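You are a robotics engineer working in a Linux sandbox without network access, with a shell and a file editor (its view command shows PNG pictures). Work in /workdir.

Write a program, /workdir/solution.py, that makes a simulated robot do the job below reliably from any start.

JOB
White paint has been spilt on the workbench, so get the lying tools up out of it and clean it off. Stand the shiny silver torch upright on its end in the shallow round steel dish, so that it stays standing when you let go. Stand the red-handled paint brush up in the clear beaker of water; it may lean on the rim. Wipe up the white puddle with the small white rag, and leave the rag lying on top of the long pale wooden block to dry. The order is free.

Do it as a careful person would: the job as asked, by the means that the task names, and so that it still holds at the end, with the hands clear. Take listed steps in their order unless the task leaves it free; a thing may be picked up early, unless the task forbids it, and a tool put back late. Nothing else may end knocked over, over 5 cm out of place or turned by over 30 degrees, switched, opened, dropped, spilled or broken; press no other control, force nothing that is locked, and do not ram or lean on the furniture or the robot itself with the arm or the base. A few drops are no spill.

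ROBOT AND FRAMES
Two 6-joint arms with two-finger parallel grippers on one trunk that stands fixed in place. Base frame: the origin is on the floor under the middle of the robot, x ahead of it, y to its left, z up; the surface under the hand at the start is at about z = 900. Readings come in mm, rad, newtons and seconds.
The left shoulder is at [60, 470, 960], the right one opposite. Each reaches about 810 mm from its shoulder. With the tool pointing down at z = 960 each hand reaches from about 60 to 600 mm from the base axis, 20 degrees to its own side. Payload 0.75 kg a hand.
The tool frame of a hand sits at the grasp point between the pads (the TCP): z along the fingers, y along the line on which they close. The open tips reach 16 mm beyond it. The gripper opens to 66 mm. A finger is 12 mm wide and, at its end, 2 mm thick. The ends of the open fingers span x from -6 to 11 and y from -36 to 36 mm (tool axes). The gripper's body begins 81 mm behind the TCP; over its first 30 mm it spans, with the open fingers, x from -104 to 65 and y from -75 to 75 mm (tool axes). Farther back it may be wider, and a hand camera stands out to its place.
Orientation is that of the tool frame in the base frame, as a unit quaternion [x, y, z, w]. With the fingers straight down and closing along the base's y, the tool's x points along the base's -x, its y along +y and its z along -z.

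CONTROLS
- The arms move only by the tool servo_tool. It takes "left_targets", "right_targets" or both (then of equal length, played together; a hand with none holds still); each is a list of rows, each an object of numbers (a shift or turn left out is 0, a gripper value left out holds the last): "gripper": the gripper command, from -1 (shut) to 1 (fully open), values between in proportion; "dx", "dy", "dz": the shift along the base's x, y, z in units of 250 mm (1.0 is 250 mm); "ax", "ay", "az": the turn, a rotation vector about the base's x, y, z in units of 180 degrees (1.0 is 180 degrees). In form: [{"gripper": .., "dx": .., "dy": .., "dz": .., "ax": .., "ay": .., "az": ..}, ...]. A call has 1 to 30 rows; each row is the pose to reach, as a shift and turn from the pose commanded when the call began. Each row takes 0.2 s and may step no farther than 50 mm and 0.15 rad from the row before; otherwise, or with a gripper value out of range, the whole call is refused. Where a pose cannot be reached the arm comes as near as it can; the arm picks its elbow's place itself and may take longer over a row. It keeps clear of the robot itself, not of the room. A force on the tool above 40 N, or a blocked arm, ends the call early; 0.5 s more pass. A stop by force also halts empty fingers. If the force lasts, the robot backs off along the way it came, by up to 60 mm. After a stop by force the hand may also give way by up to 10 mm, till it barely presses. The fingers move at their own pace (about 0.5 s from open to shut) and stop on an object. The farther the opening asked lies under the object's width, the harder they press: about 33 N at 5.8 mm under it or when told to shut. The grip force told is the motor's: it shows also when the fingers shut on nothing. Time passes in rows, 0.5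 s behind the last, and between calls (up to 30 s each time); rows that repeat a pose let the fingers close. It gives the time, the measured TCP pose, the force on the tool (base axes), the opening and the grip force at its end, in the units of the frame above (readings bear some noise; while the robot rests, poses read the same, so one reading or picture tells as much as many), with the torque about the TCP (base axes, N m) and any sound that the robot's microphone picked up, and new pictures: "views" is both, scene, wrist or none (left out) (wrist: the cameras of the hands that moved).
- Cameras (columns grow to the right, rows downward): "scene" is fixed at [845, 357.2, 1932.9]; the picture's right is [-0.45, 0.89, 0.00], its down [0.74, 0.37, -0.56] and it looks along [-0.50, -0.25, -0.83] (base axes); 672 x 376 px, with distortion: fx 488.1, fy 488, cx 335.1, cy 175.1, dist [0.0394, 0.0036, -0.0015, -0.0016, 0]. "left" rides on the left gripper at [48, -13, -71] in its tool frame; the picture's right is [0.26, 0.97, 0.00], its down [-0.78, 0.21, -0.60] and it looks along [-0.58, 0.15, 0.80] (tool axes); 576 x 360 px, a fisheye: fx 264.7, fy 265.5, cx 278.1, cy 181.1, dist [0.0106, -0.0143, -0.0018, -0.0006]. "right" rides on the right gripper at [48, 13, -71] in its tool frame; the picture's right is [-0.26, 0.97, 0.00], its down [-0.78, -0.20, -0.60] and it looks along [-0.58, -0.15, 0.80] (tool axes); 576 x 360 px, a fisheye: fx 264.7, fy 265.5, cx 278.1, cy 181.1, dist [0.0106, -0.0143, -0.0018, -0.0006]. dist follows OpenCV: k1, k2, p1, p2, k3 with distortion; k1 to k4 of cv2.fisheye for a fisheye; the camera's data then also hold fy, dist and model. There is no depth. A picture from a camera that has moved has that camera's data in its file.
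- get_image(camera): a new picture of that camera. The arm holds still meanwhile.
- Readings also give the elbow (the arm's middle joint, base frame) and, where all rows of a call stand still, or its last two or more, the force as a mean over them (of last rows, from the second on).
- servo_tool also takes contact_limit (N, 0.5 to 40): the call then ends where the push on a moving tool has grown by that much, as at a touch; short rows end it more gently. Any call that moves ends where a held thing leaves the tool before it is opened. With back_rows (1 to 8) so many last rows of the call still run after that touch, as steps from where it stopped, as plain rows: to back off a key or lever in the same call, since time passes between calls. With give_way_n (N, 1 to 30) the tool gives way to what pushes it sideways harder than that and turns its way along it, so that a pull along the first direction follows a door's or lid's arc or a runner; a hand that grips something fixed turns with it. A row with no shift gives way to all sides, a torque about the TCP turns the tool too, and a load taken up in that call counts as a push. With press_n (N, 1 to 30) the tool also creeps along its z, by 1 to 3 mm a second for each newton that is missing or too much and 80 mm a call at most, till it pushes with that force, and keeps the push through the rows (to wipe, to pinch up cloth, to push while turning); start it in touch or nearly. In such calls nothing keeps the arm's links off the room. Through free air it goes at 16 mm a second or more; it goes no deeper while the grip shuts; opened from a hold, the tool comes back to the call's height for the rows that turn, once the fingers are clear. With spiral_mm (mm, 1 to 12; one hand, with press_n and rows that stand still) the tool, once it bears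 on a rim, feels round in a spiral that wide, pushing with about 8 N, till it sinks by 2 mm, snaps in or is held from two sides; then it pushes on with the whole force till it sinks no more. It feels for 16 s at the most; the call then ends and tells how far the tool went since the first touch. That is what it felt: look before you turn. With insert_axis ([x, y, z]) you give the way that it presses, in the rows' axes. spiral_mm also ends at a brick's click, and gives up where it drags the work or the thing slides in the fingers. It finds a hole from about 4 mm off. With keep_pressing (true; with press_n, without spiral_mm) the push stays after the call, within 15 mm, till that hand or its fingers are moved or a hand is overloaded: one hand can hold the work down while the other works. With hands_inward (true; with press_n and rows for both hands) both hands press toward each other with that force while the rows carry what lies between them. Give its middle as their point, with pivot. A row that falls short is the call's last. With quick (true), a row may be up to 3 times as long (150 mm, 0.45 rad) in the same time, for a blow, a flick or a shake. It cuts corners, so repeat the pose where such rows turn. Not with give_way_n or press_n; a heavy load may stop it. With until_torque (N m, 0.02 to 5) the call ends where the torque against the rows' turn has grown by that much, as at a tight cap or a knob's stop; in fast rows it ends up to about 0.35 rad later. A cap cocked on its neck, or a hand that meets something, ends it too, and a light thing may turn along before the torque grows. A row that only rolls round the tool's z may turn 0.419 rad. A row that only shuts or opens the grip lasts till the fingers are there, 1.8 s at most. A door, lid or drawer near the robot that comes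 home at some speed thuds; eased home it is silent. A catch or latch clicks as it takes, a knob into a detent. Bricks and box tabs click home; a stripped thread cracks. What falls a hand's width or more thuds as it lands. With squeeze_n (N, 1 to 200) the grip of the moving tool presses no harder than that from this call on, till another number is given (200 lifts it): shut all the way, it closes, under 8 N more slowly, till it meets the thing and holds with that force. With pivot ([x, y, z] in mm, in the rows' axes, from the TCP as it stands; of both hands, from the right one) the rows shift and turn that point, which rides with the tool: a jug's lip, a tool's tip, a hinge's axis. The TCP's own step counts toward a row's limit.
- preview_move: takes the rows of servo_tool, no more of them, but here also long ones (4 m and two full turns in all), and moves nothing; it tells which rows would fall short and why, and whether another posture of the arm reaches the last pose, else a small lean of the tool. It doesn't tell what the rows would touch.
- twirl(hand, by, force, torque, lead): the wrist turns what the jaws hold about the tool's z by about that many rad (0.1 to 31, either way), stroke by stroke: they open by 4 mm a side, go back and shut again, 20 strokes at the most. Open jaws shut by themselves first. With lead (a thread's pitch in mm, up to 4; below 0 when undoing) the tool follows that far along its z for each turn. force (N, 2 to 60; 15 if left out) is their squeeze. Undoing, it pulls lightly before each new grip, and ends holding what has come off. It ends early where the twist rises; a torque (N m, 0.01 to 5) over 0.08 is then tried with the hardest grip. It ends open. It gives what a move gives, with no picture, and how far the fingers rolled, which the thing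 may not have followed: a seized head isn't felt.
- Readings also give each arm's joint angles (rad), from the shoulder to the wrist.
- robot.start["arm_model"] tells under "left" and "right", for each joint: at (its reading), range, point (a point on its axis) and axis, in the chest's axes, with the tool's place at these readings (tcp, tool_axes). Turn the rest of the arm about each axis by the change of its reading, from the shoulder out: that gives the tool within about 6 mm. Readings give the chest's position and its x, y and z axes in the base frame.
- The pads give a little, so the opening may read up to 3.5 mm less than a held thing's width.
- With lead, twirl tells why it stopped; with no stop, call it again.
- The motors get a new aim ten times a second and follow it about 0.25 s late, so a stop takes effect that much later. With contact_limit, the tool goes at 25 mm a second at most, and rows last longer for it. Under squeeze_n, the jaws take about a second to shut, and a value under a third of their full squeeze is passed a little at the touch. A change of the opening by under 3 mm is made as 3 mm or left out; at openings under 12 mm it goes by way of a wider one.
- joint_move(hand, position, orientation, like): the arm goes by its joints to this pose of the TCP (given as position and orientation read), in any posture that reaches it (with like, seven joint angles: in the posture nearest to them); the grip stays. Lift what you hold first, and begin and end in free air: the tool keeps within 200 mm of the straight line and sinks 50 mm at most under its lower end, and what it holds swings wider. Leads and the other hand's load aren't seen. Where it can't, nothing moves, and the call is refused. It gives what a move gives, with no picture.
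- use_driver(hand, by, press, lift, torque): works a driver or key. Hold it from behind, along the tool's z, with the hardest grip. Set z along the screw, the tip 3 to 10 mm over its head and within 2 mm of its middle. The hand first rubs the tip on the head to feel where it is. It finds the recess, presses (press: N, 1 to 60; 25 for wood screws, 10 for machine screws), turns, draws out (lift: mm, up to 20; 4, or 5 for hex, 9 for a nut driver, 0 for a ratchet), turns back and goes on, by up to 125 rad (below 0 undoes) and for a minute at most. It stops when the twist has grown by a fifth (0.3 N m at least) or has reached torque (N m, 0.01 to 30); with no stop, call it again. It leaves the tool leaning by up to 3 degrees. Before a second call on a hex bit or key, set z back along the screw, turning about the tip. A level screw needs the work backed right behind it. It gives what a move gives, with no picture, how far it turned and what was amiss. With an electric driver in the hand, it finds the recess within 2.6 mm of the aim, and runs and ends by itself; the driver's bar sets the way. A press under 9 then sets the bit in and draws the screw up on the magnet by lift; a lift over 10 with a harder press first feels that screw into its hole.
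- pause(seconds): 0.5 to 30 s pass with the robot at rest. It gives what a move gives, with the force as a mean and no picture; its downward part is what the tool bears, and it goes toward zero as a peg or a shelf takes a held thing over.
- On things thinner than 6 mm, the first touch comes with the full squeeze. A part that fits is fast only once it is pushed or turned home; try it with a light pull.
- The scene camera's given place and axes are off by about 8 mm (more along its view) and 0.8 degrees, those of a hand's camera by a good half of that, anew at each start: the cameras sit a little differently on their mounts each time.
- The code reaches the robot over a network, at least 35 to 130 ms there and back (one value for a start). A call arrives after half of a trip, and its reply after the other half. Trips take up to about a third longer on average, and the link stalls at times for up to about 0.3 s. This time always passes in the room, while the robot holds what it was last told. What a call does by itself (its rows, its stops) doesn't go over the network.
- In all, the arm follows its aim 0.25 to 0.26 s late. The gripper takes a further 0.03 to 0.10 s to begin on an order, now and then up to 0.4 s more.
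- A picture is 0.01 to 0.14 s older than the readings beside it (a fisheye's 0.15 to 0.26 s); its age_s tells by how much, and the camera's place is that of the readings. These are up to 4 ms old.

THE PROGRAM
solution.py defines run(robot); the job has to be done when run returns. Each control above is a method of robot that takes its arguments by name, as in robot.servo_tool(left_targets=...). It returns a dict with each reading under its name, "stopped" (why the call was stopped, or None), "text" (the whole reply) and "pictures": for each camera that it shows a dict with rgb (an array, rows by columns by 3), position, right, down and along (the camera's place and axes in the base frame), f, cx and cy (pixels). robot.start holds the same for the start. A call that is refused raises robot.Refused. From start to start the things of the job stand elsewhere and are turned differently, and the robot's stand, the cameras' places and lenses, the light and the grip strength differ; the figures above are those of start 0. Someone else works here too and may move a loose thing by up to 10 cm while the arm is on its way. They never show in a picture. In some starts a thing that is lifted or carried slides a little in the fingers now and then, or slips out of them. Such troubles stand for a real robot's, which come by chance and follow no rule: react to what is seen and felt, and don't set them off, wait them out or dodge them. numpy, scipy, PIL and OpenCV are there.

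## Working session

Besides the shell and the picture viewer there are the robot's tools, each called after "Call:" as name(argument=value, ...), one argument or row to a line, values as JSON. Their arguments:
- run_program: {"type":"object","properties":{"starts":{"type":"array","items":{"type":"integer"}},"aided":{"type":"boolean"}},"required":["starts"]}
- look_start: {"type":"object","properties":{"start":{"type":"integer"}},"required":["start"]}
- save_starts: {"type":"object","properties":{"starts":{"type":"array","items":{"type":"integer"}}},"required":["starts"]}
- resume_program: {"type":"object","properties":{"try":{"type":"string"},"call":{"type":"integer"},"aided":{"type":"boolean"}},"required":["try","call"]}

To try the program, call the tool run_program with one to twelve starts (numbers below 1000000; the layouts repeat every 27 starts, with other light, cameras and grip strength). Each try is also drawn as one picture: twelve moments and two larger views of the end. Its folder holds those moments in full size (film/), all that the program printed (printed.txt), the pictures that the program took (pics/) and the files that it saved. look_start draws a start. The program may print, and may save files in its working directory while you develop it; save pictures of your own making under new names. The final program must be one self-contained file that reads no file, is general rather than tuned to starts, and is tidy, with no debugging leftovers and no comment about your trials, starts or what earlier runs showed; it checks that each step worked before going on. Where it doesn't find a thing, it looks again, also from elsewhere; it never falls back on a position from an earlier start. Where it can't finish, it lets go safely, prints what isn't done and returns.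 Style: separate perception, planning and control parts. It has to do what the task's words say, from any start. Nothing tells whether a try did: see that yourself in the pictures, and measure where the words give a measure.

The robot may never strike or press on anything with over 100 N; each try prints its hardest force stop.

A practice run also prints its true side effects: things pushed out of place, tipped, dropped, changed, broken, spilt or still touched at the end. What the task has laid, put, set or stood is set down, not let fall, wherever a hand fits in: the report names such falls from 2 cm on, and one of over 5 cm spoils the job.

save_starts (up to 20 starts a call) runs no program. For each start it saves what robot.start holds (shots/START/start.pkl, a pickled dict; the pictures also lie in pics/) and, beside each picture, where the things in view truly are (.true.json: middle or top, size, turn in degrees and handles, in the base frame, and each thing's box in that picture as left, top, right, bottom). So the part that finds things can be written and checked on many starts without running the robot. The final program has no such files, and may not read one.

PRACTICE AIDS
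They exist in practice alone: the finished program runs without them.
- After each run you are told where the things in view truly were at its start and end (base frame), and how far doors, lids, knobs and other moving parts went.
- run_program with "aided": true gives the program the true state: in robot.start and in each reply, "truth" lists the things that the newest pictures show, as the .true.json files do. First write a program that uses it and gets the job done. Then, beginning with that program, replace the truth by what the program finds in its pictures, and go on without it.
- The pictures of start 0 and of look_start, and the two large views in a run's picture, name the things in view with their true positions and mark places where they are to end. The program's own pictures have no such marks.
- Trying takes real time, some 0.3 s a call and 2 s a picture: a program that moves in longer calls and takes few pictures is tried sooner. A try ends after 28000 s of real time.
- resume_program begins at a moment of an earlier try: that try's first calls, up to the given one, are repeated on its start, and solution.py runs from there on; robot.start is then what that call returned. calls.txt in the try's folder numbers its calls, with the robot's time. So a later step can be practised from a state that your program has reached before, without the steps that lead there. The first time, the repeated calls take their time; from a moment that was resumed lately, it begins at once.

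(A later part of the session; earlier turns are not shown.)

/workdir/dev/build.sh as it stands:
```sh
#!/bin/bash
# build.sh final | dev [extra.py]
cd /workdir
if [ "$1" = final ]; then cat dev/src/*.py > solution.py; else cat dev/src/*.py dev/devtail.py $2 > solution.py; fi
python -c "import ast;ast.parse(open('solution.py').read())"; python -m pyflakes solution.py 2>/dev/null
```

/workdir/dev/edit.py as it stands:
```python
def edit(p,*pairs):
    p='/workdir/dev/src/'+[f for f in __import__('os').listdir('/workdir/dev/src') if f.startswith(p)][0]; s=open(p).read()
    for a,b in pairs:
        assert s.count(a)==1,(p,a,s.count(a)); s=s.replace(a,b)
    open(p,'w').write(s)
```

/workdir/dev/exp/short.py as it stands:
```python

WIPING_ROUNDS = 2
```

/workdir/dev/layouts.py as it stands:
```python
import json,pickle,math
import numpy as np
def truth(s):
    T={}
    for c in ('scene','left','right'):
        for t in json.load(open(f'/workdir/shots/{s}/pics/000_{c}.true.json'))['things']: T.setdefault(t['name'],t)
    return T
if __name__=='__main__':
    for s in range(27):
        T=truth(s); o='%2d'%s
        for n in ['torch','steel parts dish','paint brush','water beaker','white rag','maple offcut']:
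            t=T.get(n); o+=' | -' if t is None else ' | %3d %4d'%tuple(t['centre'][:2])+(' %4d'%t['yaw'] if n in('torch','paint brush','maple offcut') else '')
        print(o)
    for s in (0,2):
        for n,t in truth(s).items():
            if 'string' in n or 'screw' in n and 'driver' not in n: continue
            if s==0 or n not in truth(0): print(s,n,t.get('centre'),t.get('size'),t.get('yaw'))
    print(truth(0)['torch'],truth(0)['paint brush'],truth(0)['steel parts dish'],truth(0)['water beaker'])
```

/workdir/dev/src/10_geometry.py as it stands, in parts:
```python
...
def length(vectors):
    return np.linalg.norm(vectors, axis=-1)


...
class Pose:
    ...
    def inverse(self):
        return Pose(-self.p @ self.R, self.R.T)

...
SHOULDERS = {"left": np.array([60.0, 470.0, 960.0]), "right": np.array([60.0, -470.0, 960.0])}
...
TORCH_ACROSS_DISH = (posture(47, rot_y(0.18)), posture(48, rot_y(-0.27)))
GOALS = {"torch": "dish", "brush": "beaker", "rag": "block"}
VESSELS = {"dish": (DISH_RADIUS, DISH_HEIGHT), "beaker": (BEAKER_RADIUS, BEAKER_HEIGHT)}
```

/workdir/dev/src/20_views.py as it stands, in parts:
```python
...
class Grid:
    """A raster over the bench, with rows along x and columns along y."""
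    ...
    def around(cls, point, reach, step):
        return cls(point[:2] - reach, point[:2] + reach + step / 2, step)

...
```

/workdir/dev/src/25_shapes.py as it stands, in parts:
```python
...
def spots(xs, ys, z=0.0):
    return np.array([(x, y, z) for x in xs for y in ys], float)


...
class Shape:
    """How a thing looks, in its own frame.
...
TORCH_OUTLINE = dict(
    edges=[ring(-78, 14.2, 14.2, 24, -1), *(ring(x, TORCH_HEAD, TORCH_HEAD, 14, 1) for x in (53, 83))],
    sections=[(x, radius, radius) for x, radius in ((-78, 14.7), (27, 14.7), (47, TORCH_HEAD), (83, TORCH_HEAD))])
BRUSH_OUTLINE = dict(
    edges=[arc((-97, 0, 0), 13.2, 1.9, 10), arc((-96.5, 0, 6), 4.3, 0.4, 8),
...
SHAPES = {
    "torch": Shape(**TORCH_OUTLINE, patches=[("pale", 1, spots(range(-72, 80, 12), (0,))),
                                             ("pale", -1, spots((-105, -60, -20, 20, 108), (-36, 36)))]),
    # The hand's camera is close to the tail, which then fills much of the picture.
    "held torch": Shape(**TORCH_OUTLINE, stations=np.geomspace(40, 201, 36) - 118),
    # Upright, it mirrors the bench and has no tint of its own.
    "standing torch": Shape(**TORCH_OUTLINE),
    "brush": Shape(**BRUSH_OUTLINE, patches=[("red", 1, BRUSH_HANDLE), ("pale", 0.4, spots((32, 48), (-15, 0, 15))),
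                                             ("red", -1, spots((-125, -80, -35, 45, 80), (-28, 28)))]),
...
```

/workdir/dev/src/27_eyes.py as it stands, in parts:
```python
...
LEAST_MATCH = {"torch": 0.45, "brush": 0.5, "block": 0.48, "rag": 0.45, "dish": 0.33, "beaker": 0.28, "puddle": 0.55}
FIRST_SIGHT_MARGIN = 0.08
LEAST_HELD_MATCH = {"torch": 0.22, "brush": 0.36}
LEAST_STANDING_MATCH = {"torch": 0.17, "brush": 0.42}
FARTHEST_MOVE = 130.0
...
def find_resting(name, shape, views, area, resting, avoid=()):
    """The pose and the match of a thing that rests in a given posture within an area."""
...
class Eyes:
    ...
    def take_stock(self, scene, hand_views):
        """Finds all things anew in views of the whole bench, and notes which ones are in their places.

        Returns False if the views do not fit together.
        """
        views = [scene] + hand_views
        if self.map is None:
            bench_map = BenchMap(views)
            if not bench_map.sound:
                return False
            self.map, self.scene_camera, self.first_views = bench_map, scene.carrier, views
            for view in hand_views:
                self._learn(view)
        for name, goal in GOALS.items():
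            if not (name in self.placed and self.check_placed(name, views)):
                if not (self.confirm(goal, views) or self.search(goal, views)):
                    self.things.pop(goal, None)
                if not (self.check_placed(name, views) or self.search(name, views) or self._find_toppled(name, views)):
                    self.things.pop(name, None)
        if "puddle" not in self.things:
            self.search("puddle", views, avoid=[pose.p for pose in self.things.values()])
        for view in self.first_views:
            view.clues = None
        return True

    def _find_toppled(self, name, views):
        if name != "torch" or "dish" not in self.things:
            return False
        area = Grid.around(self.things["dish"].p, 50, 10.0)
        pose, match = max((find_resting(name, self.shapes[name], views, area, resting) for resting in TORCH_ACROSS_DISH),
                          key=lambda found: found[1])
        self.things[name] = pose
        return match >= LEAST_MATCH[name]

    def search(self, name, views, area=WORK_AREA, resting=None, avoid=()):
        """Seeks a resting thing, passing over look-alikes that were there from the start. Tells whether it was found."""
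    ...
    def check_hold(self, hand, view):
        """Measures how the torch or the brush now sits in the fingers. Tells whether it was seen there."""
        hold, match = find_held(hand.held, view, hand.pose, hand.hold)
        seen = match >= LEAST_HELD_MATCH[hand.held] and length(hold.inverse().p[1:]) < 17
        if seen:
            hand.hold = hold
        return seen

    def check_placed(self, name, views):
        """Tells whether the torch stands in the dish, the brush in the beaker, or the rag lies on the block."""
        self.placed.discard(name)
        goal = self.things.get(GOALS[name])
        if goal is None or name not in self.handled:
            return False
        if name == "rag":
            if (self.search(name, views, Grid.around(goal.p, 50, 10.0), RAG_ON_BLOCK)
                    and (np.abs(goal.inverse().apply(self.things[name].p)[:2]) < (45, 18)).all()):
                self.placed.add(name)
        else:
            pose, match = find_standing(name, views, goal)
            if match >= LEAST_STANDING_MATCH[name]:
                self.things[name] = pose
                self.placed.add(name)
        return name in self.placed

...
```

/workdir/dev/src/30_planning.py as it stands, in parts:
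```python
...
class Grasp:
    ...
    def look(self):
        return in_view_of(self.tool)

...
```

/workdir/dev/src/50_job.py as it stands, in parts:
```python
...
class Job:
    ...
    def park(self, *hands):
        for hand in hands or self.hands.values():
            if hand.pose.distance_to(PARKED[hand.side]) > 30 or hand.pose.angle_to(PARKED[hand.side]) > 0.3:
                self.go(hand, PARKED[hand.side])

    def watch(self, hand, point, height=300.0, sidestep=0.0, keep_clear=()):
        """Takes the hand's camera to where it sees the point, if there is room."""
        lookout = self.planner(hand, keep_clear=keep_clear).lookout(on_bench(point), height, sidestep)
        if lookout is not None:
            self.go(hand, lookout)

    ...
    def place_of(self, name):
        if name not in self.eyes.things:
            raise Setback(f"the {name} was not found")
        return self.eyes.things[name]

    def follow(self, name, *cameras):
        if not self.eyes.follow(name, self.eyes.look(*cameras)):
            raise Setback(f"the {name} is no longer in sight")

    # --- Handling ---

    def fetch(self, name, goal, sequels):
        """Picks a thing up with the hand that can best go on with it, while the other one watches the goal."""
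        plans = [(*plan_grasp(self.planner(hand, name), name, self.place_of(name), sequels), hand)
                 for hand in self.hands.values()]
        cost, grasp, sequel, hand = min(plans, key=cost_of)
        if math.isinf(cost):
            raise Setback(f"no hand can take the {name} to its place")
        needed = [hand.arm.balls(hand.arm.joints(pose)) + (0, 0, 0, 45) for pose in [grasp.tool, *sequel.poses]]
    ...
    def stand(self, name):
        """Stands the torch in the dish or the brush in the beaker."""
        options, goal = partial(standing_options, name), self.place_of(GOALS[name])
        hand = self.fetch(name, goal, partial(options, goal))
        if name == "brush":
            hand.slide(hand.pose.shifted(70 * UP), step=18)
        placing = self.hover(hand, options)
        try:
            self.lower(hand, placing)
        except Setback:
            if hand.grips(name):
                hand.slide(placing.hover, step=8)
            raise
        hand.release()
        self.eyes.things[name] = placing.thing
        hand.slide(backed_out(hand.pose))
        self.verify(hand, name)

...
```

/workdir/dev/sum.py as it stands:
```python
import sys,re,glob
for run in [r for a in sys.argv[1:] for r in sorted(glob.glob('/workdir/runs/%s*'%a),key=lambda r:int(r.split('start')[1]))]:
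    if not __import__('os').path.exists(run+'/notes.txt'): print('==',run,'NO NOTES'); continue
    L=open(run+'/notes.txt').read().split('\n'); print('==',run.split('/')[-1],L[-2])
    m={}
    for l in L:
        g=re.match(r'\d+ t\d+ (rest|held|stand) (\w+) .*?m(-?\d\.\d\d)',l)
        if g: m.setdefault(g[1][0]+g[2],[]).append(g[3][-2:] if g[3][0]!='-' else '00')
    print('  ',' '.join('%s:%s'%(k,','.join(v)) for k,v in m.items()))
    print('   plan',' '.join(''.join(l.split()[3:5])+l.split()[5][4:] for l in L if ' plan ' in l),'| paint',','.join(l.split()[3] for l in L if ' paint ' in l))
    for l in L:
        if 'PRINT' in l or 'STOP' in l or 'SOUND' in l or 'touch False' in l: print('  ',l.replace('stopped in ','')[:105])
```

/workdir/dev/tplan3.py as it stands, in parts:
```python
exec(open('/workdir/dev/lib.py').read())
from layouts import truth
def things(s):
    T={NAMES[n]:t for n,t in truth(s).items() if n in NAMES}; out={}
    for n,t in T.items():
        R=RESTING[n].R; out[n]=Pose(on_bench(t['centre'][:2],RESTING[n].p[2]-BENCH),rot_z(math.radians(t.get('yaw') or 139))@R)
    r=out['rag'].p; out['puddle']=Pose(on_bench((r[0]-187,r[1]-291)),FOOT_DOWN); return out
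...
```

```bash
cd /workdir && cat > /tmp/e1.py <<'EOF'
import sys; sys.path.insert(0,'/workdir/dev')
from edit import edit
edit('27',
('''LEAST_HELD_MATCH = {"torch": 0.22, "brush": 0.36}
''','''LEAST_HELD_MATCH = {"torch": 0.19, "brush": 0.36}
# How far from its axis the fingers can hold a thing.
MOST_OFF_AXIS = {"torch": 11.0, "brush": 20.0}
'''),
('''length(hold.inverse().p[1:]) < 17''','''length(hold.inverse().p[1:]) < MOST_OFF_AXIS[hand.held]'''),
('''                if not (self.check_placed(name, views) or self.search(name, views) or self._find_toppled(name, views)):
''','''                vessel = [self.things[goal].p] if goal in VESSELS and goal in self.things else []
                if not (self.check_placed(name, views) or self.search(name, views, avoid=vessel)):
'''),
('''    def _find_toppled(self, name, views):
        if name != "torch" or "dish" not in self.things:
            return False
        area = Grid.around(self.things["dish"].p, 50, 10.0)
        pose, match = max((find_resting(name, self.shapes[name], views, area, resting) for resting in TORCH_ACROSS_DISH),
                          key=lambda found: found[1])
        self.things[name] = pose
        return match >= LEAST_MATCH[name]
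''','''    def search_toppled(self, views):
        """Seeks the torch lying across its dish."""
        shape, area = SHAPES["toppled torch"], Grid.around(self.things["dish"].p, 50, 10.0)
        pose, match = max((find_resting("torch", shape, views, area, resting) for resting in TORCH_ACROSS_DISH),
                          key=lambda found: found[1])
        if match >= LEAST_MATCH["torch"]:
            self.things["torch"], self.shapes["torch"] = pose, shape
'''),
('''        if name == "rag":
            self.shapes[name] = SHAPES["used rag"]''','''        self.shapes[name] = SHAPES["used rag" if name == "rag" else name]'''))
edit('25',
('''    "brush": Shape(**BRUSH_OUTLINE''','''    # Across the dish, it is hardly paler than what lies around it.
    "toppled torch": Shape(**TORCH_OUTLINE, patches=[("pale", 0.3, TORCH_AXIS)]),
    "brush": Shape(**BRUSH_OUTLINE'''),
('''patches=[("pale", 1, spots(range(-72, 80, 12), (0,))),''','''patches=[("pale", 1, TORCH_AXIS),'''),
('''BRUSH_OUTLINE = dict(''','''TORCH_AXIS = spots(range(-72, 80, 12), (0,))
BRUSH_OUTLINE = dict('''))
edit('50',
('''    # --- Handling ---
''','''    def look_into_dish(self):
        dish = self.place_of("dish")
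        hand = min(self.hands.values(), key=lambda hand: length(SHOULDERS[hand.side] - dish.p))
        self.watch(hand, dish.p, 180)
        self.eyes.search_toppled(self.eyes.look(hand.side))
        self.park(hand)

    # --- Handling ---
'''),
('''        options, goal = partial(standing_options, name), self.place_of(GOALS[name])
''','''        if name == "torch" and name in self.eyes.handled and name not in self.eyes.things:
            self.look_into_dish()
        options, goal = partial(standing_options, name), self.place_of(GOALS[name])
'''))
EOF
python /tmp/e1.py && dev/build.sh dev dev/exp/short.py; (python dev/tplan3.py torch > /tmp/p_torch.txt &  python dev/tplan3.py brush > /tmp/p_brush.txt; wait); cat /tmp/p_torch.txt /tmp/p_brush.txt
```

```text
torch 0:l1 1:l31 2:l1 3:l1 4:l1 5:l1 6:l1 7:l1 8:l12 9:l2 10:l1 11:l14 12:l11 13:l1 14:l1 15:l1 16:l9 17:l1 18:l1 19:l2 20:l4 21:l1 22:l1 23:l5 24:l5 25:l1 26:l8 8s
  moved torch inf 5 >10 14 of 81 1:[477  97]85>[609  85] cinf; 8:[472 274]166>[610  93] c26; 12:[425 162]110>[540  80] c29; 16:[499 183]147>[634  44] cinf; 1:[422  63]98>[609  85] c31; 10:[408 109]-152>[490  30] cinf; 11:[494 157]129>[670  91] cinf; 16:[496 287]138>[634  44] c32; 11:[476 149]132>[670  91] cinf
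  moved dish inf 1 >10 15 of 81 1:[395 132]108>[661 127] c31; 16:[434 257]127>[694  -5] c29; 1:[395 132]108>[687 120] c31; 11:[402 181]118>[762  75] cinf; 1:[395 132]108>[575 126] c31
brush 0:r1 1:r1 2:r1 3:r1 4:r2 5:r2 6:r1 7:r1 8:r5 9:r1 10:r2 11:r2 12:r3 13:r6 14:r1 15:r1 16:r2 17:r2 18:r2 19:r1 20:r9 21:r2 22:r1 23:r1 24:r1 25:r1 26:r3 2s
  moved brush inf 2 >10 7 of 81 16:[ 603 -283]-61>[ 536 -124] cinf; 8:[ 435 -176]-162>[495 -81] cinf
  moved beaker inf 3 >10 3 of 81 0:[ 343 -238]171>[ 431 -186] cinf; 20:[ 471 -291]-159>[ 490 -196] cinf; 0:[ 343 -238]171>[ 427 -172] cinf
```

Call:
run_program(
  starts=[13,1,6,7,10,16],
  aided=true,
)

```text
start 13: the program ran to its end; ended at 325 s after 217 calls; force stops 0; side effects: none; picture: runs/036_start13/film.png
truly, at the start (base frame, mm): torch middle [377.0, 313.0, 922.0], turned 2.0 degrees; steel parts dish middle [541.0, 110.0, 921.0], turned 4.0 degrees; paint brush middle [545.0, -342.0, 908.0], turned -120.0 degrees; water beaker middle [488.0, -65.0, 960.0], turned -70.0 degrees; white rag middle [545.0, 241.0, 903.0], its own corners [[492.0, 257.0, 903.0], [564.0, 193.0, 903.0], [597.0, 223.0, 903.0], [525.0, 287.0, 903.0]], 100% lying open; maple offcut middle [355.0, 492.0, 910.0], turned 80.0 degrees; guitar neck middle [154.0, -771.0, 992.0], turned -21.0 degrees; inner neck holder bar middle [209.0, -807.0, 1020.0], turned to -0.0 degrees (shut 0.0, open 110.0); sanding block middle [578.0, -539.0, 910.0], turned -42.0 degrees; high E guitar string middle [274.0, -824.0, 944.0]; B guitar string middle [250.0, -821.0, 941.0]; outer neck holder bar middle [45.0, -746.0, 980.0], turned to 0.6 degrees (shut 0.0, open 110.0); G guitar string middle [232.0, -815.0, 933.0];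 D guitar string middle [227.0, -820.0, 930.0]; A guitar string middle [232.0, -833.0, 932.0]; low E guitar string middle [242.0, -842.0, 934.0]
truly, at the end (base frame, mm): torch middle [544.0, 111.0, 996.0], turned -150.0 degrees; steel parts dish middle [541.0, 110.0, 921.0], turned 4.0 degrees; paint brush middle [490.0, -38.0, 1002.0], turned -93.0 degrees; water beaker middle [488.0, -65.0, 960.0], turned -70.0 degrees; white rag middle [352.0, 486.0, 925.0], its own corners [[368.0, 439.0, 923.0], [379.0, 521.0, 923.0], [343.0, 534.0, 923.0], [325.0, 447.0, 923.0]], 89% lying open; maple offcut middle [355.0, 492.0, 910.0], turned 80.0 degrees; guitar neck middle [154.0, -771.0, 992.0], turned -21.0 degrees; inner neck holder bar middle [209.0, -807.0, 1020.0], turned to -0.0 degrees (shut 0.0, open 110.0); old bridge plate middle [550.0, 500.0, 906.0], turned -90.0 degrees; sanding block middle [578.0, -539.0, 910.0], turned -42.0 degrees; outer neck holder bar middle [45.0, -746.0, 980.0], turned to 0.6 degrees (shut 0.0, open 110.0); high E guitar string middle [274.0, -824.0, 944.0]; B guitar string middle [250.0, -821.0, 941.0]; G guitar string middle [232.0, -815.0, 933.0]; D guitar string middle [227.0, -820.0, 930.0]
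truly, parts that move: inner neck holder bar turns from 0 (shut) to 110 (open) degrees: -0 at the start, -0 to -0 on the way, -0 at the end; outer neck holder bar turns from 0 (shut) to 110 (open) degrees: 0.6 at the start, 0.6 to 0.6 on the way, 0.6 at the end; cleaner start key slides from 0 (shut) to 2 (open) mm: -0 at the start, -0 to -0 on the way, -0 at the end; multimeter dial turns from 0 (shut) to 180 (open) degrees: 0 at the start, 0 to 0 on the way, 0 at the end; cleaner lid turns from 0 (shut) to 105 (open) degrees: -0 at the start, -0 to -0 on the way, -0 at the end; buffing wheel turns from 0 (shut) to 360 (open) degrees: 0 at the start, 0 to 0 on the way, 0 at the end; buffer power key slides from 0 (shut) to 2 (open) mm: -0 at the start, -0 to -0 on the way, -0 at the end; peg winder handle turns from 0 (shut) to 360 (open) degrees: 0 at the start, 0 to 0 on the way, 0 at the end
Setback: the thing slipped out of the fingers.

start 1: the program ran to its end; ended at 304 s after 199 calls; force stops 0; side effects: none; picture: runs/036_start1/film.png
truly, at the start (base frame, mm): torch middle [395.0, 132.0, 922.0], turned 108.0 degrees; steel parts dish middle [609.0, 85.0, 921.0], turned 1.0 degrees; paint brush middle [381.0, -341.0, 908.0], turned 66.0 degrees; water beaker middle [473.0, -156.0, 960.0], turned 17.0 degrees; white rag middle [545.0, 241.0, 903.0], its own corners [[492.0, 257.0, 903.0], [564.0, 193.0, 903.0], [597.0, 223.0, 903.0], [525.0, 287.0, 903.0]], 100% lying open; maple offcut middle [384.0, 408.0, 910.0], turned 1.0 degrees; guitar neck middle [154.0, -771.0, 992.0], turned -21.0 degrees; inner neck holder bar middle [209.0, -807.0, 1020.0], turned to -0.0 degrees (shut 0.0, open 110.0); sanding block middle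 [578.0, -539.0, 910.0], turned -42.0 degrees; sixth tuning peg middle [-14.0, -662.0, 975.0], turned to 0.0 degrees (shut 0.0, open 360.0); high E guitar string middle [274.0, -824.0, 944.0]; B guitar string middle [250.0, -821.0, 941.0]; outer neck holder bar middle [45.0, -746.0, 980.0], turned to 0.6 degrees (shut 0.0, open 110.0); G guitar string middle [232.0, -815.0, 933.0]; D guitar string middle [227.0, -820.0, 930.0]; A guitar string middle [232.0, -833.0, 932.0]
truly, at the end (base frame, mm): torch middle [608.0, 87.0, 996.0], turned -47.0 degrees; steel parts dish middle [609.0, 85.0, 921.0], turned 1.0 degrees; paint brush middle [498.0, -147.0, 1002.0], turned -159.0 degrees; water beaker middle [473.0, -156.0, 960.0], turned 17.0 degrees; white rag middle [372.0, 403.0, 931.0], its own corners [[323.0, 397.0, 923.0], [413.0, 394.0, 922.0], [422.0, 412.0, 923.0], [332.0, 419.0, 923.0]], 62% lying open; maple offcut middle [384.0, 408.0, 910.0], turned 1.0 degrees; guitar neck middle [154.0, -771.0, 992.0], turned -21.0 degrees; inner neck holder bar middle [209.0, -807.0, 1020.0], turned to -0.0 degrees (shut 0.0, open 110.0); old bridge plate middle [550.0, 500.0, 906.0], turned -90.0 degrees; sixth tuning peg middle [-14.0, -662.0, 975.0], turned to 0.0 degrees (shut 0.0, open 360.0); outer neck holder bar middle [45.0, -746.0, 980.0], turned to 0.6 degrees (shut 0.0, open 110.0); sanding block middle [578.0, -539.0, 910.0], turned -42.0 degrees; high E guitar string middle [274.0, -824.0, 944.0]; B guitar string middle [250.0, -821.0, 941.0]; G guitar string middle [232.0, -815.0, 933.0]; fifth tuning peg middle [-49.0, -651.0, 966.0], turned to 0.0 degrees (shut 0.0, open 360.0)
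truly, parts that move: inner neck holder bar turns from 0 (shut) to 110 (open) degrees: -0 at the start, -0 to -0 on the way, -0 at the end; sixth tuning peg turns from 0 (shut) to 360 (open) degrees: 0 at the start, 0 to 0 on the way, 0 at the end; outer neck holder bar turns from 0 (shut) to 110 (open) degrees: 0.6 at the start, 0.6 to 0.6 on the way, 0.6 at the end; fifth tuning peg turns from 0 (shut) to 360 (open) degrees: 0 at the start, 0 to 0 on the way, 0 at the end; cleaner start key slides from 0 (shut) to 2 (open) mm: -0 at the start, -0 to -0 on the way, -0 at the end; cleaner lid turns from 0 (shut) to 105 (open) degrees: -0 at the start, -0 to -0 on the way, -0 at the end; buffing wheel turns from 0 (shut) to 360 (open) degrees: 0 at the start, 0 to 0 on the way, 0 at the end; kitchen scale tare button slides from 0 (shut) to 2 (open) mm: -0 at the start, -0 to -0 on the way, -0 at the end

start 6: the program ran to its end; ended at 441 s after 313 calls; force stops 0; side effects: none; picture: runs/036_start6/film.png
truly, at the start (base frame, mm): torch middle [350.0, 219.0, 922.0], turned -61.0 degrees; steel parts dish middle [583.0, 84.0, 921.0], turned 7.0 degrees; paint brush middle [507.0, -318.0, 908.0], turned 3.0 degrees; water beaker middle [487.0, -168.0, 960.0], turned -63.0 degrees; white rag middle [545.0, 241.0, 903.0], its own corners [[492.0, 257.0, 903.0], [564.0, 193.0, 903.0], [597.0, 223.0, 903.0], [525.0, 287.0, 903.0]], 100% lying open; maple offcut middle [367.0, 425.0, 910.0], turned -133.0 degrees; guitar neck middle [154.0, -771.0, 992.0], turned -21.0 degrees; inner neck holder bar middle [209.0, -807.0, 1020.0], turned to -0.0 degrees (shut 0.0, open 110.0); sanding block middle [578.0, -539.0, 910.0], turned -42.0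 degrees; high E guitar string middle [274.0, -824.0, 944.0]; B guitar string middle [250.0, -821.0, 941.0]; outer neck holder bar middle [45.0, -746.0, 980.0], turned to 0.6 degrees (shut 0.0, open 110.0); G guitar string middle [232.0, -815.0, 933.0]; D guitar string middle [227.0, -820.0, 930.0]; A guitar string middle [232.0, -833.0, 932.0]; low E guitar string middle [242.0, -842.0, 934.0]
truly, at the end (base frame, mm): torch middle [581.0, 84.0, 996.0], turned 1.0 degrees; steel parts dish middle [583.0, 84.0, 921.0], turned 7.0 degrees; paint brush middle [490.0, -142.0, 1002.0], turned -98.0 degrees; water beaker middle [487.0, -168.0, 960.0], turned -63.0 degrees; white rag middle [359.0, 418.0, 925.0], its own corners [[352.0, 371.0, 923.0], [398.0, 433.0, 923.0], [376.0, 464.0, 923.0], [318.0, 399.0, 923.0]], 83% lying open; maple offcut middle [367.0, 425.0, 910.0], turned -133.0 degrees; guitar neck middle [154.0, -771.0, 992.0], turned -21.0 degrees; inner neck holder bar middle [209.0, -807.0, 1020.0], turned to -0.0 degrees (shut 0.0, open 110.0); old bridge plate middle [550.0, 500.0, 906.0], turned -90.0 degrees; sanding block middle [578.0, -539.0, 910.0], turned -42.0 degrees; outer neck holder bar middle [45.0, -746.0, 980.0], turned to 0.6 degrees (shut 0.0, open 110.0); high E guitar string middle [274.0, -824.0, 944.0]; B guitar string middle [250.0, -821.0, 941.0]; G guitar string middle [232.0, -815.0, 933.0]; D guitar string middle [227.0, -820.0, 930.0]
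truly, parts that move: inner neck holder bar turns from 0 (shut) to 110 (open) degrees: -0 at the start, -0 to -0 on the way, -0 at the end; outer neck holder bar turns from 0 (shut) to 110 (open) degrees: 0.6 at the start, 0.6 to 0.6 on the way, 0.6 at the end; cleaner lid turns from 0 (shut) to 105 (open) degrees: -0 at the start, -0 to -0 on the way, -0 at the end; buffing wheel turns from 0 (shut) to 360 (open) degrees: 0 at the start, 0 to 0 on the way, 0 at the end; kitchen scale tare button slides from 0 (shut) to 2 (open) mm: -0 at the start, -0 to -0 on the way, -0 at the end; cleaner start key slides from 0 (shut) to 2 (open) mm: -0 at the start, -0 to -0 on the way, -0 at the end; multimeter dial turns from 0 (shut) to 180 (open) degrees: 0 at the start, 0 to 0 on the way, 0 at the end; red tool case lid turns from 0 (shut) to 115 (open) degrees: -0 at the start, -0 to -0 on the way, -0 at the end
Setback: the torch does not touch the floor of the dish.
Setback: the torch does not sit well in the fingers.

start 7: the program ran to its end; ended at 277 s after 190 calls; force stops 0; side effects: none; picture: runs/036_start7/film.png
truly, at the start (base frame, mm): torch middle [306.0, 202.0, 922.0], turned -73.0 degrees; steel parts dish middle [537.0, 92.0, 921.0], turned 173.0 degrees; paint brush middle [468.0, -320.0, 908.0], turned -72.0 degrees; water beaker middle [450.0, -85.0, 960.0], turned 110.0 degrees; white rag middle [495.0, 241.0, 903.0], its own corners [[442.0, 257.0, 903.0], [514.0, 193.0, 903.0], [547.0, 223.0, 903.0], [475.0, 287.0, 903.0]], 100% lying open; maple offcut middle [385.0, 381.0, 910.0], turned -7.0 degrees; sanding block middle [528.0, -539.0, 910.0], turned -42.0 degrees; inner neck holder bar middle [159.0,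 -807.0, 1020.0], turned to -0.0 degrees (shut 0.0, open 110.0); guitar neck middle [104.0, -771.0, 992.0], turned -21.0 degrees; black meter plug middle [597.0, -670.0, 967.0], turned -86.0 degrees; red meter plug middle [606.0, -688.0, 967.0], turned -86.0 degrees; high E guitar string middle [224.0, -824.0, 944.0]; B guitar string middle [200.0, -821.0, 941.0]; G guitar string middle [182.0, -815.0, 933.0]; spare knob middle [654.0, -524.0, 912.0], turned -50.0 degrees; D guitar string middle [177.0, -820.0, 930.0]
truly, at the end (base frame, mm): torch middle [532.0, 92.0, 996.0], turned 21.0 degrees; steel parts dish middle [537.0, 92.0, 921.0], turned 173.0 degrees; paint brush middle [455.0, -59.0, 1002.0], turned -102.0 degrees; water beaker middle [450.0, -85.0, 960.0], turned 110.0 degrees; white rag middle [377.0, 383.0, 925.0], its own corners [[331.0, 366.0, 923.0], [414.0, 357.0, 923.0], [424.0, 394.0, 923.0], [340.0, 408.0, 923.0]], 85% lying open; maple offcut middle [385.0, 381.0, 910.0], turned -7.0 degrees; old bridge plate middle [500.0, 500.0, 906.0], turned -90.0 degrees; sanding block middle [528.0, -539.0, 910.0], turned -42.0 degrees; inner neck holder bar middle [159.0, -807.0, 1020.0], turned to -0.0 degrees (shut 0.0, open 110.0); guitar neck middle [104.0, -771.0, 992.0], turned -21.0 degrees; dull control plate middle [590.0, 480.0, 901.0], turned -95.0 degrees; high E guitar string middle [224.0, -824.0, 944.0]; black meter plug middle [597.0, -670.0, 967.0], turned -86.0 degrees; B guitar string middle [200.0, -821.0, 941.0]; G guitar string middle [182.0, -815.0, 933.0]
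truly, parts that move: inner neck holder bar turns from 0 (shut) to 110 (open) degrees: -0 at the start, -0 to -0 on the way, -0 at the end; cleaner start key slides from 0 (shut) to 2 (open) mm: -0 at the start, -0 to -0 on the way, -0 at the end; cleaner lid turns from 0 (shut) to 105 (open) degrees: -0 at the start, -0 to -0 on the way, -0 at the end; buffing wheel turns from 0 (shut) to 360 (open) degrees: 0 at the start, 0 to 0 on the way, 0 at the end; kitchen scale tare button slides from 0 (shut) to 2 (open) mm: -0 at the start, -0 to -0 on the way, -0 at the end; buffer power key slides from 0 (shut) to 2 (open) mm: -0 at the start, -0 to -0 on the way, -0 at the end; peg winder handle turns from 0 (shut) to 360 (open) degrees: 0 at the start, 0 to 0 on the way, 0 at the end; multimeter dial turns from 0 (shut) to 180 (open) degrees: 0 at the start, 0 to 0 on the way, 0 at the end

start 10: the program ran to its end; ended at 298 s after 205 calls; force stops 0; side effects: none; picture: runs/036_start10/film.png
truly, at the start (base frame, mm): torch middle [343.0, 169.0, 922.0], turned -160.0 degrees; steel parts dish middle [490.0, 30.0, 921.0], turned -90.0 degrees; paint brush middle [420.0, -308.0, 908.0], turned -71.0 degrees; water beaker middle [452.0, -110.0, 960.0], turned -2.0 degrees; white rag middle [495.0, 191.0, 903.0], its own corners [[442.0, 207.0, 903.0], [514.0, 143.0, 903.0], [547.0, 173.0, 903.0], [475.0, 237.0, 903.0]], 100% lying open; maple offcut middle [368.0, 436.0, 910.0], turned 156.0 degrees; sanding block middle [528.0, -589.0, 910.0], turned -42.0 degrees; black meter plug middle [597.0, -720.0, 967.0], turned -86.0 degrees; guitar neck middle [104.0, -821.0, 992.0], turned -21.0 degrees; spare knob middle [654.0, -574.0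, 912.0], turned -50.0 degrees; red meter plug middle [606.0, -738.0, 967.0], turned -86.0 degrees; old bridge plate middle [500.0, 450.0, 906.0], turned -90.0 degrees
truly, at the end (base frame, mm): torch middle [490.0, 29.0, 996.0], turned 10.0 degrees; steel parts dish middle [490.0, 30.0, 921.0], turned -90.0 degrees; paint brush middle [442.0, -86.0, 1002.0], turned -67.0 degrees; water beaker middle [452.0, -110.0, 960.0], turned -2.0 degrees; white rag middle [358.0, 440.0, 924.0], its own corners [[307.0, 439.0, 923.0], [384.0, 402.0, 923.0], [408.0, 437.0, 923.0], [328.0, 476.0, 923.0]], 95% lying open; maple offcut middle [368.0, 436.0, 910.0], turned 156.0 degrees; old bridge plate middle [500.0, 450.0, 906.0], turned -90.0 degrees; sanding block middle [528.0, -589.0, 910.0], turned -42.0 degrees; guitar neck middle [104.0, -821.0, 992.0], turned -21.0 degrees; inner neck holder bar middle [159.0, -857.0, 1020.0], turned to -0.0 degrees (shut 0.0, open 110.0); dull control plate middle [590.0, 430.0, 901.0], turned -95.0 degrees
truly, parts that move: inner neck holder bar turns from 0 (shut) to 110 (open) degrees: -0 at the start, -0 to -0 on the way, -0 at the end; buffer power key slides from 0 (shut) to 2 (open) mm: -0 at the start, -0 to -0 on the way, -0 at the end; buffing wheel turns from 0 (shut) to 360 (open) degrees: 0 at the start, 0 to 0 on the way, 0 at the end; cleaner start key slides from 0 (shut) to 2 (open) mm: -0 at the start, -0 to -0 on the way, -0 at the end; cleaner lid turns from 0 (shut) to 105 (open) degrees: -0 at the start, -0 to -0 on the way, -0 at the end; kitchen scale tare button slides from 0 (shut) to 2 (open) mm: -0 at the start, -0 to -0 on the way, -0 at the end; peg winder handle turns from 0 (shut) to 360 (open) degrees: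 0 at the start, 0 to 0 on the way, 0 at the end; multimeter dial turns from 0 (shut) to 180 (open) degrees: 0 at the start, 0 to 0 on the way, 0 at the end

start 16: the program ran to its end; ended at 401 s after 270 calls; force stops 0; side effects: none; picture: runs/036_start16/film.png
truly, at the start (base frame, mm): torch middle [434.0, 257.0, 922.0], turned 127.0 degrees; steel parts dish middle [634.0, 44.0, 921.0], turned -10.0 degrees; paint brush middle [526.0, -329.0, 908.0], turned -75.0 degrees; water beaker middle [536.0, -124.0, 960.0], turned 74.0 degrees; white rag middle [595.0, 191.0, 903.0], its own corners [[542.0, 207.0, 903.0], [614.0, 143.0, 903.0], [647.0, 173.0, 903.0], [575.0, 237.0, 903.0]], 100% lying open; maple offcut middle [490.0, 446.0, 910.0], turned 93.0 degrees; old bridge plate middle [600.0, 450.0, 906.0], turned -90.0 degrees; guitar neck middle [204.0, -821.0, 992.0], turned -21.0 degrees; inner neck holder bar middle [259.0, -857.0, 1020.0], turned to -0.0 degrees (shut 0.0, open 110.0); outer neck holder bar middle [95.0, -796.0, 980.0], turned to 0.6 degrees (shut 0.0, open 110.0); sanding block middle [628.0, -589.0, 910.0], turned -42.0 degrees
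truly, at the end (base frame, mm): torch middle [633.0, 40.0, 996.0], turned 61.0 degrees; steel parts dish middle [634.0, 44.0, 921.0], turned -10.0 degrees; paint brush middle [549.0, -101.0, 1002.0], turned -119.0 degrees; water beaker middle [536.0, -124.0, 960.0], turned 74.0 degrees; white rag middle [487.0, 454.0, 925.0], its own corners [[458.0, 485.0, 923.0], [468.0, 422.0, 923.0], [504.0, 412.0, 923.0], [502.0, 493.0, 923.0]], 68% lying open; maple offcut middle [493.0, 447.0, 910.0], turned 95.0 degrees; sixth tuning peg middle [36.0, -712.0, 975.0], turned to 0.0 degrees (shut 0.0, open 360.0); guitar neck middle [204.0, -821.0, 992.0], turned -21.0 degrees; inner neck holder bar middle [259.0, -857.0, 1020.0], turned to -0.0 degrees (shut 0.0, open 110.0); fifth tuning peg middle [1.0, -701.0, 966.0], turned to 0.0 degrees (shut 0.0, open 360.0); outer neck holder bar middle [95.0, -796.0, 980.0], turned to 0.6 degrees (shut 0.0, open 110.0); old bridge plate middle [600.0, 450.0, 906.0], turned -90.0 degrees
truly, parts that move: inner neck holder bar turns from 0 (shut) to 110 (open) degrees: -0 at the start, -0 to -0 on the way, -0 at the end; outer neck holder bar turns from 0 (shut) to 110 (open) degrees: 0.6 at the start, 0.6 to 0.6 on the way, 0.6 at the end; buffing wheel turns from 0 (shut) to 360 (open) degrees: 0 at the start, 0 to 0 on the way, 0 at the end; buffer power key slides from 0 (shut) to 2 (open) mm: -0 at the start, -0 to -0 on the way, -0 at the end; cleaner lid turns from 0 (shut) to 105 (open) degrees: -0 at the start, -0 to -0 on the way, -0 at the end; kitchen scale tare button slides from 0 (shut) to 2 (open) mm: -0 at the start, -0 to -0 on the way, -0 at the end; cleaner start key slides from 0 (shut) to 2 (open) mm: -0 at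 the start, -0 to -0 on the way, -0 at the end; sixth tuning peg turns from 0 (shut) to 360 (open) degrees: 0 at the start, 0 to 0 on the way, 0 at the end
Setback: the torch does not touch the floor of the dish.
```

```bash
cd /workdir && python dev/sum.py 036; sed -n 1,60p runs/036_start6/notes.txt | cut -c1-170 | grep -n -E "torch|touch|grip|PRINT|STOP" | head -50; echo; grep -E "torch|touch|grip|PRINT|STOP" runs/036_start16/notes.txt | cut -c1-170 | head -30
```

```text
== 036_start1 200 t304 END cpu 24 mem 364
   rdish:59,55 rtorch:68,51,50,66,70,65 rbeaker:47,45 rbrush:80,77,76 rblock:83,78 rrag:71,70,70,65,63 rpuddle:98 htorch:36,30,29 storch:29,26 hbrush:74,59,60,60 sbrush:69,65
   plan torchleft31.2 torchleft5.9 ragleft0.7 brushright0.9 | paint 4246,4077
== 036_start6 314 t441 END cpu 42 mem 389
   rdish:61,58,62,61,60 rtorch:71,75,76,69,76,76,70,74,75 rbeaker:47,44,47,43 rbrush:80,76,79,79,54,26,77,80,80 rblock:81,80,81,81 rrag:78,77,76,69,68,76,78 rpuddle:88 htorch:35,29,29,16,34,29,28 storch:02,05,28,25 hbrush:74,60,61,61 sbrush:73,61
   plan torchleft1.0 torchleft1.0 ragleft0.6 brushright0.8 brushright0.8 torchleft1.0 | paint 4214,3557
   59 t76 touch False l err[  0.3   1.1 -17.9][ 0.3 -0.3  0.1] F[ 1 -4  4] g28.5/33.3
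   60 t79 PRINT Setback: the torch does not touch the floor of the dish.
   103 t145 PRINT Setback: the torch does not sit well in the fingers.
== 036_start7 191 t277 END cpu 23 mem 359
   rdish:60,61 rtorch:73,72,73 rbeaker:48,44 rbrush:79,65,67 rblock:83,82 rrag:67,71,71,77,80 rpuddle:93 htorch:31,30,28 storch:35,27 hbrush:70,59,61,61 sbrush:68,73
   plan torchleft0.9 ragleft0.7 brushright1.2 | paint 4340,3989
== 036_start10 206 t298 END cpu 24 mem 379
   rdish:59,52 rtorch:68,71,72 rbeaker:41,44 rbrush:70,80,42,22,54,79,75 rblock:82,79 rrag:72,71,70,81,73 rpuddle:89 htorch:29,29,26 storch:33,26 hbrush:67,57,60,60 sbrush:68,68
   plan torchleft1.3 ragleft1.5 brushright2.2 brushright9.7 | paint 4185,3355
== 036_start13 218 t325 END cpu 31 mem 368
   rdish:62,60,57 rtorch:73,73,73,71,73,69 rbeaker:48,47,44 rbrush:80,77,80,78 rblock:82,82,76 rrag:67,70,67,67,78,80 rpuddle:88 storch:06,35,28 htorch:31,21,26 hbrush:69,61,62,62 sbrush:73,64
   plan torchleft0.9 torchleft0.9 ragleft1.1 brushright7.2 | paint 4077,3510
   33 t49 STOP row 6 (left hand): the held thing left the tool; the commanded pose is now the measured one
   33 t49 PRINT Setback: the thing slipped out of the fingers.
== 036_start16 271 t401 END cpu 36 mem 411
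   rdish:59,59,60,59 rtorch:68,51,56,71,72,72,71,73,74 rbeaker:47,42,44 rbrush:74,71,76,73 rblock:84,82,80 rrag:66,65,70,70,72,66 rpuddle:97 htorch:33,30,29,34,27,28 storch:03,28,27 hbrush:64,60,59,60 sbrush:68,69
   plan torchleft9.5 torchleft2.7 torchleft3.7 ragleft4.7 brushright2.3 | paint 4318,1820
   67 t89 touch False l err[ -1.9  -1.1 -16.4][ 0.1 -0.1 -0.2] F[-13   7  -4] g26.4/33.4
   68 t91 PRINT Setback: the torch does not touch the floor of the dish.
1:2 t1 grip 66.0 z1191.1 l F[ -8  14 -19] g66.0/0.1
2:3 t2 grip 66.0 z1142.7 r F[1 0 1] g66.0/0.1
4:21 t22 rest torch n48 l0 m0.71 at[346 217 919] y-60 t-3 d[-4 -2 -3] ty-61.0 tt0
10:21 t22 plan torch left cost1.0 along0 tilt0.35
11:25 t37 rest torch n3 l0 m0.75 at[346 217 919] y-60 t-3 d[-4 -2 -3] ty-61.0 tt0
12:29 t41 rest torch n3 l0 m0.76 at[348 214 919] y-61 t-3 d[-2 -5 -3] ty-61.0 tt0
13:33 t46 grip 0 z902.1 l F[0 1 6] g28.8/33.2
14:37 t50 held torch m0.35 ch[-13.6  -1.7   5.1][-0.6  0.2 -0.4] at[354 200 988] y-61 t-2 d[  4 -18  -3] ty-61.0 tt1
16:46 t62 held torch m0.29 ch[-2.6 -0.4  5.3][-0.6 -0.9  1.2] at[ 584   70 1059] y-167 t89 d[  1  -7 -25] ty-17.0 tt93
19:51 t67 held torch m0.29 ch[ 0.4 -0.3 -1.3][ 0.2 -0.4 -0.5] at[ 576   81 1032] y-94 t89 d[  0  -6 -22] ty-14.0 tt94
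20:59 t76 touch False l err[  0.3   1.1 -17.9][ 0.3 -0.3  0.1] F[ 1 -4  4] g28.5/33.3
21:60 t79 PRINT Setback: the torch does not touch the floor of the dish.
22:68 t93 touch True l err[-0.9  1.9 -0.3][-0.2  0.3 -0.2] F[ -3   0 -11] g27.6/33.0
23:69 t95 grip 66.0 z904.8 l F[  0  -2 -10] g65.8/0.1
24:71 t98 grip 66.0 z1128.9 r F[ 0 -1  0] g66.0/0.1
26:89 t121 stand torch m0.02 at[530 102 996] y0 t90 d[ 187 -138   74] ty-61.0 tt0
27:89 t121 rest torch n48 l0 m0.69 at[339 239 919] y-61 t-3 d[-4 -1 -3] ty-61.0 tt0
32:89 t121 plan torch left cost1.0 along0 tilt0.35
33:93 t134 rest torch n3 l0 m0.76 at[340 238 919] y-61 t-3 d[-3 -2 -3] ty-61.0 tt0
34:96 t137 rest torch n3 l0 m0.76 at[342 235 919] y-61 t-3 d[-1 -5 -3] ty-61.0 tt0
35:99 t141 grip 0 z900.2 l F[1 0 7] g26.7/33.1
37:103 t145 held torch m0.16 ch[5.6 3.  7.9][ 1.2 25.8  2.1] at[344 238 978] y-64 t24 d[-2 -2 -2] ty-62.0 tt28
38:103 t145 PRINT Setback: the torch does not sit well in the fingers.
39:108 t152 touch True l err[ 0.1  1.5 12.9][ 0.2 -0.2  0.3] F[-4  1 -9] g28.3/32.9
40:109 t153 grip 66.0 z914.6 l F[-5  1 -7] g66.0/0.2
41:111 t156 grip 66.0 z1131.2 r F[-3 -3  0] g66.0/0.0
43:129 t179 stand torch m0.05 at[549 128 996] y0 t90 d[ 202 -117   74] ty-60.0 tt0
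44:129 t179 rest torch n48 l0 m0.70 at[343 244 919] y-60 t-3 d[-4 -1 -3] ty-60.0 tt0
52:143 t203 touch True l err[ 1.4  0.9 -1.7][-0.6 -0.7  0.5] F[ 5  1 15] g66.0/0.0
53:144 t205 grip 12.0 z899.0 l F[-1  0 12] g10.8/0.9
54:145 t206 grip 0 z898.7 l F[-6  2  8] g6.7/12.1
56:158 t223 touch True l err[-0.5 -0.7 -3.3][-0.3  0.2  0.1] F[-2  5 -8] g6.4/11.6
57:166 t237 touch True l err[-2.1  1.2 -4.2][-0.3 -0.1 -0. ] F[-3  4 -5] g6.4/12.4
59:177 t252 touch True l err[-1.8 -0.2 -3.5][ 0.2  0.3 -0.1] F[-2  5 -4] g6.4/11.5
60:184 t265 touch True l err[-1.  -1.1 -2.3][ 0. -0.  0.] F[-5 10 -5] g6.4/11.4

2 t1 grip 66.0 z1142.1 l F[-1 -1 -1] g66.1/0.0
3 t2 grip 66.0 z1142.1 r F[-1 -1 -3] g66.1/0.1
21 t20 rest torch n48 l0 m0.68 at[440 255 919] y128 t-3 d[ 6 -2 -3] ty127.0 tt0
21 t20 plan torch left cost9.5 along0 tilt0.25
25 t38 rest torch n3 l0 m0.51 at[460 295 919] y-81 t-3 d[ 10 -31   2] ty95.0 tt108
29 t44 rest torch n3 l0 m0.56 at[461 305 919] y94 t-3 d[ 11 -21   2] ty95.0 tt108
29 t44 rest torch n27 l0 m0.71 at[457 323 919] y97 t-3 d[ 7 -3  2] ty95.0 tt108
29 t44 plan torch left cost2.7 along0 tilt0.35
32 t52 rest torch n3 l0 m0.72 at[455 330 919] y98 t-3 d[5 4 2] ty95.0 tt108
37 t56 rest torch n3 l0 m0.72 at[456 324 919] y99 t-3 d[ 6 -2  2] ty95.0 tt108
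41 t61 grip 0 z901.8 l F[ 5 -6 12] g26.4/33.3
45 t65 held torch m0.33 ch[-6.7 -1.1  1.1][ 1.4 -0.7  0.4] at[459 330 991] y98 t-3 d[7 4 4] ty95.0 tt107
53 t74 held torch m0.30 ch[-0.1  0.6  3.6][-0.8  1.  -0.1] at[ 639   40 1055] y-95 t88 d[ 6 -4 -5] ty53.0 tt93
57 t78 held torch m0.29 ch[-9.1 -0.1 -0.9][ 1.  -0.8  0.2] at[ 631   50 1009] y104 t89 d[  5   2 -16] ty73.0 tt94
67 t89 touch False l err[ -1.9  -1.1 -16.4][ 0.1 -0.1 -0.2] F[-13   7  -4] g26.4/33.4
68 t91 PRINT Setback: the torch does not touch the floor of the dish.
77 t105 touch True l err[ 0.8 -0.1 -0.4][ 0.4 -0.1  0.1] F[  3  -2 -10] g26.4/33.0
78 t106 grip 66.0 z904.0 l F[ 0  0 -8] g65.5/0.1
80 t109 grip 66.0 z1120.7 r F[ 0 -1  0] g66.1/0.1
98 t133 stand torch m0.03 at[685  14 996] y0 t90 d[ 232 -295   79] ty96.0 tt108
98 t133 rest torch n48 l0 m0.71 at[461 306 919] y99 t-3 d[ 8 -3  2] ty96.0 tt108
98 t133 plan torch left cost3.7 along0 tilt0.35
102 t149 rest torch n3 l0 m0.73 at[459 313 919] y99 t-3 d[6 4 2] ty96.0 tt108
106 t152 rest torch n3 l0 m0.74 at[460 306 919] y99 t-3 d[ 7 -3  2] ty96.0 tt108
110 t157 grip 0 z900.1 l F[ 8 -5 10] g27.0/33.0
114 t161 held torch m0.34 ch[-3.9 -0.6  2.5][0.7 0.1 1. ] at[460 309 993] y98 t-3 d[6 2 2] ty96.0 tt108
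121 t170 held torch m0.27 ch[-0.6  0.9  0.2][-0.8  0.2  0.1] at[ 638   43 1054] y-51 t90 d[ 5  1 -4] ty62.0 tt93
124 t174 held torch m0.28 ch[-3.  -1.2  0.6][ 0.  -1.2 -0.1] at[ 635   47 1017] y134 t88 d[ 5  3 -7] ty79.0 tt93
134 t184 touch True l err[1.  0.2 7.2][-0.1 -0.  -0. ] F[-2  1 -8] g27.0/32.4
135 t185 grip 66.0 z1004.9 l F[10 -4 -7] g65.8/0.0
```

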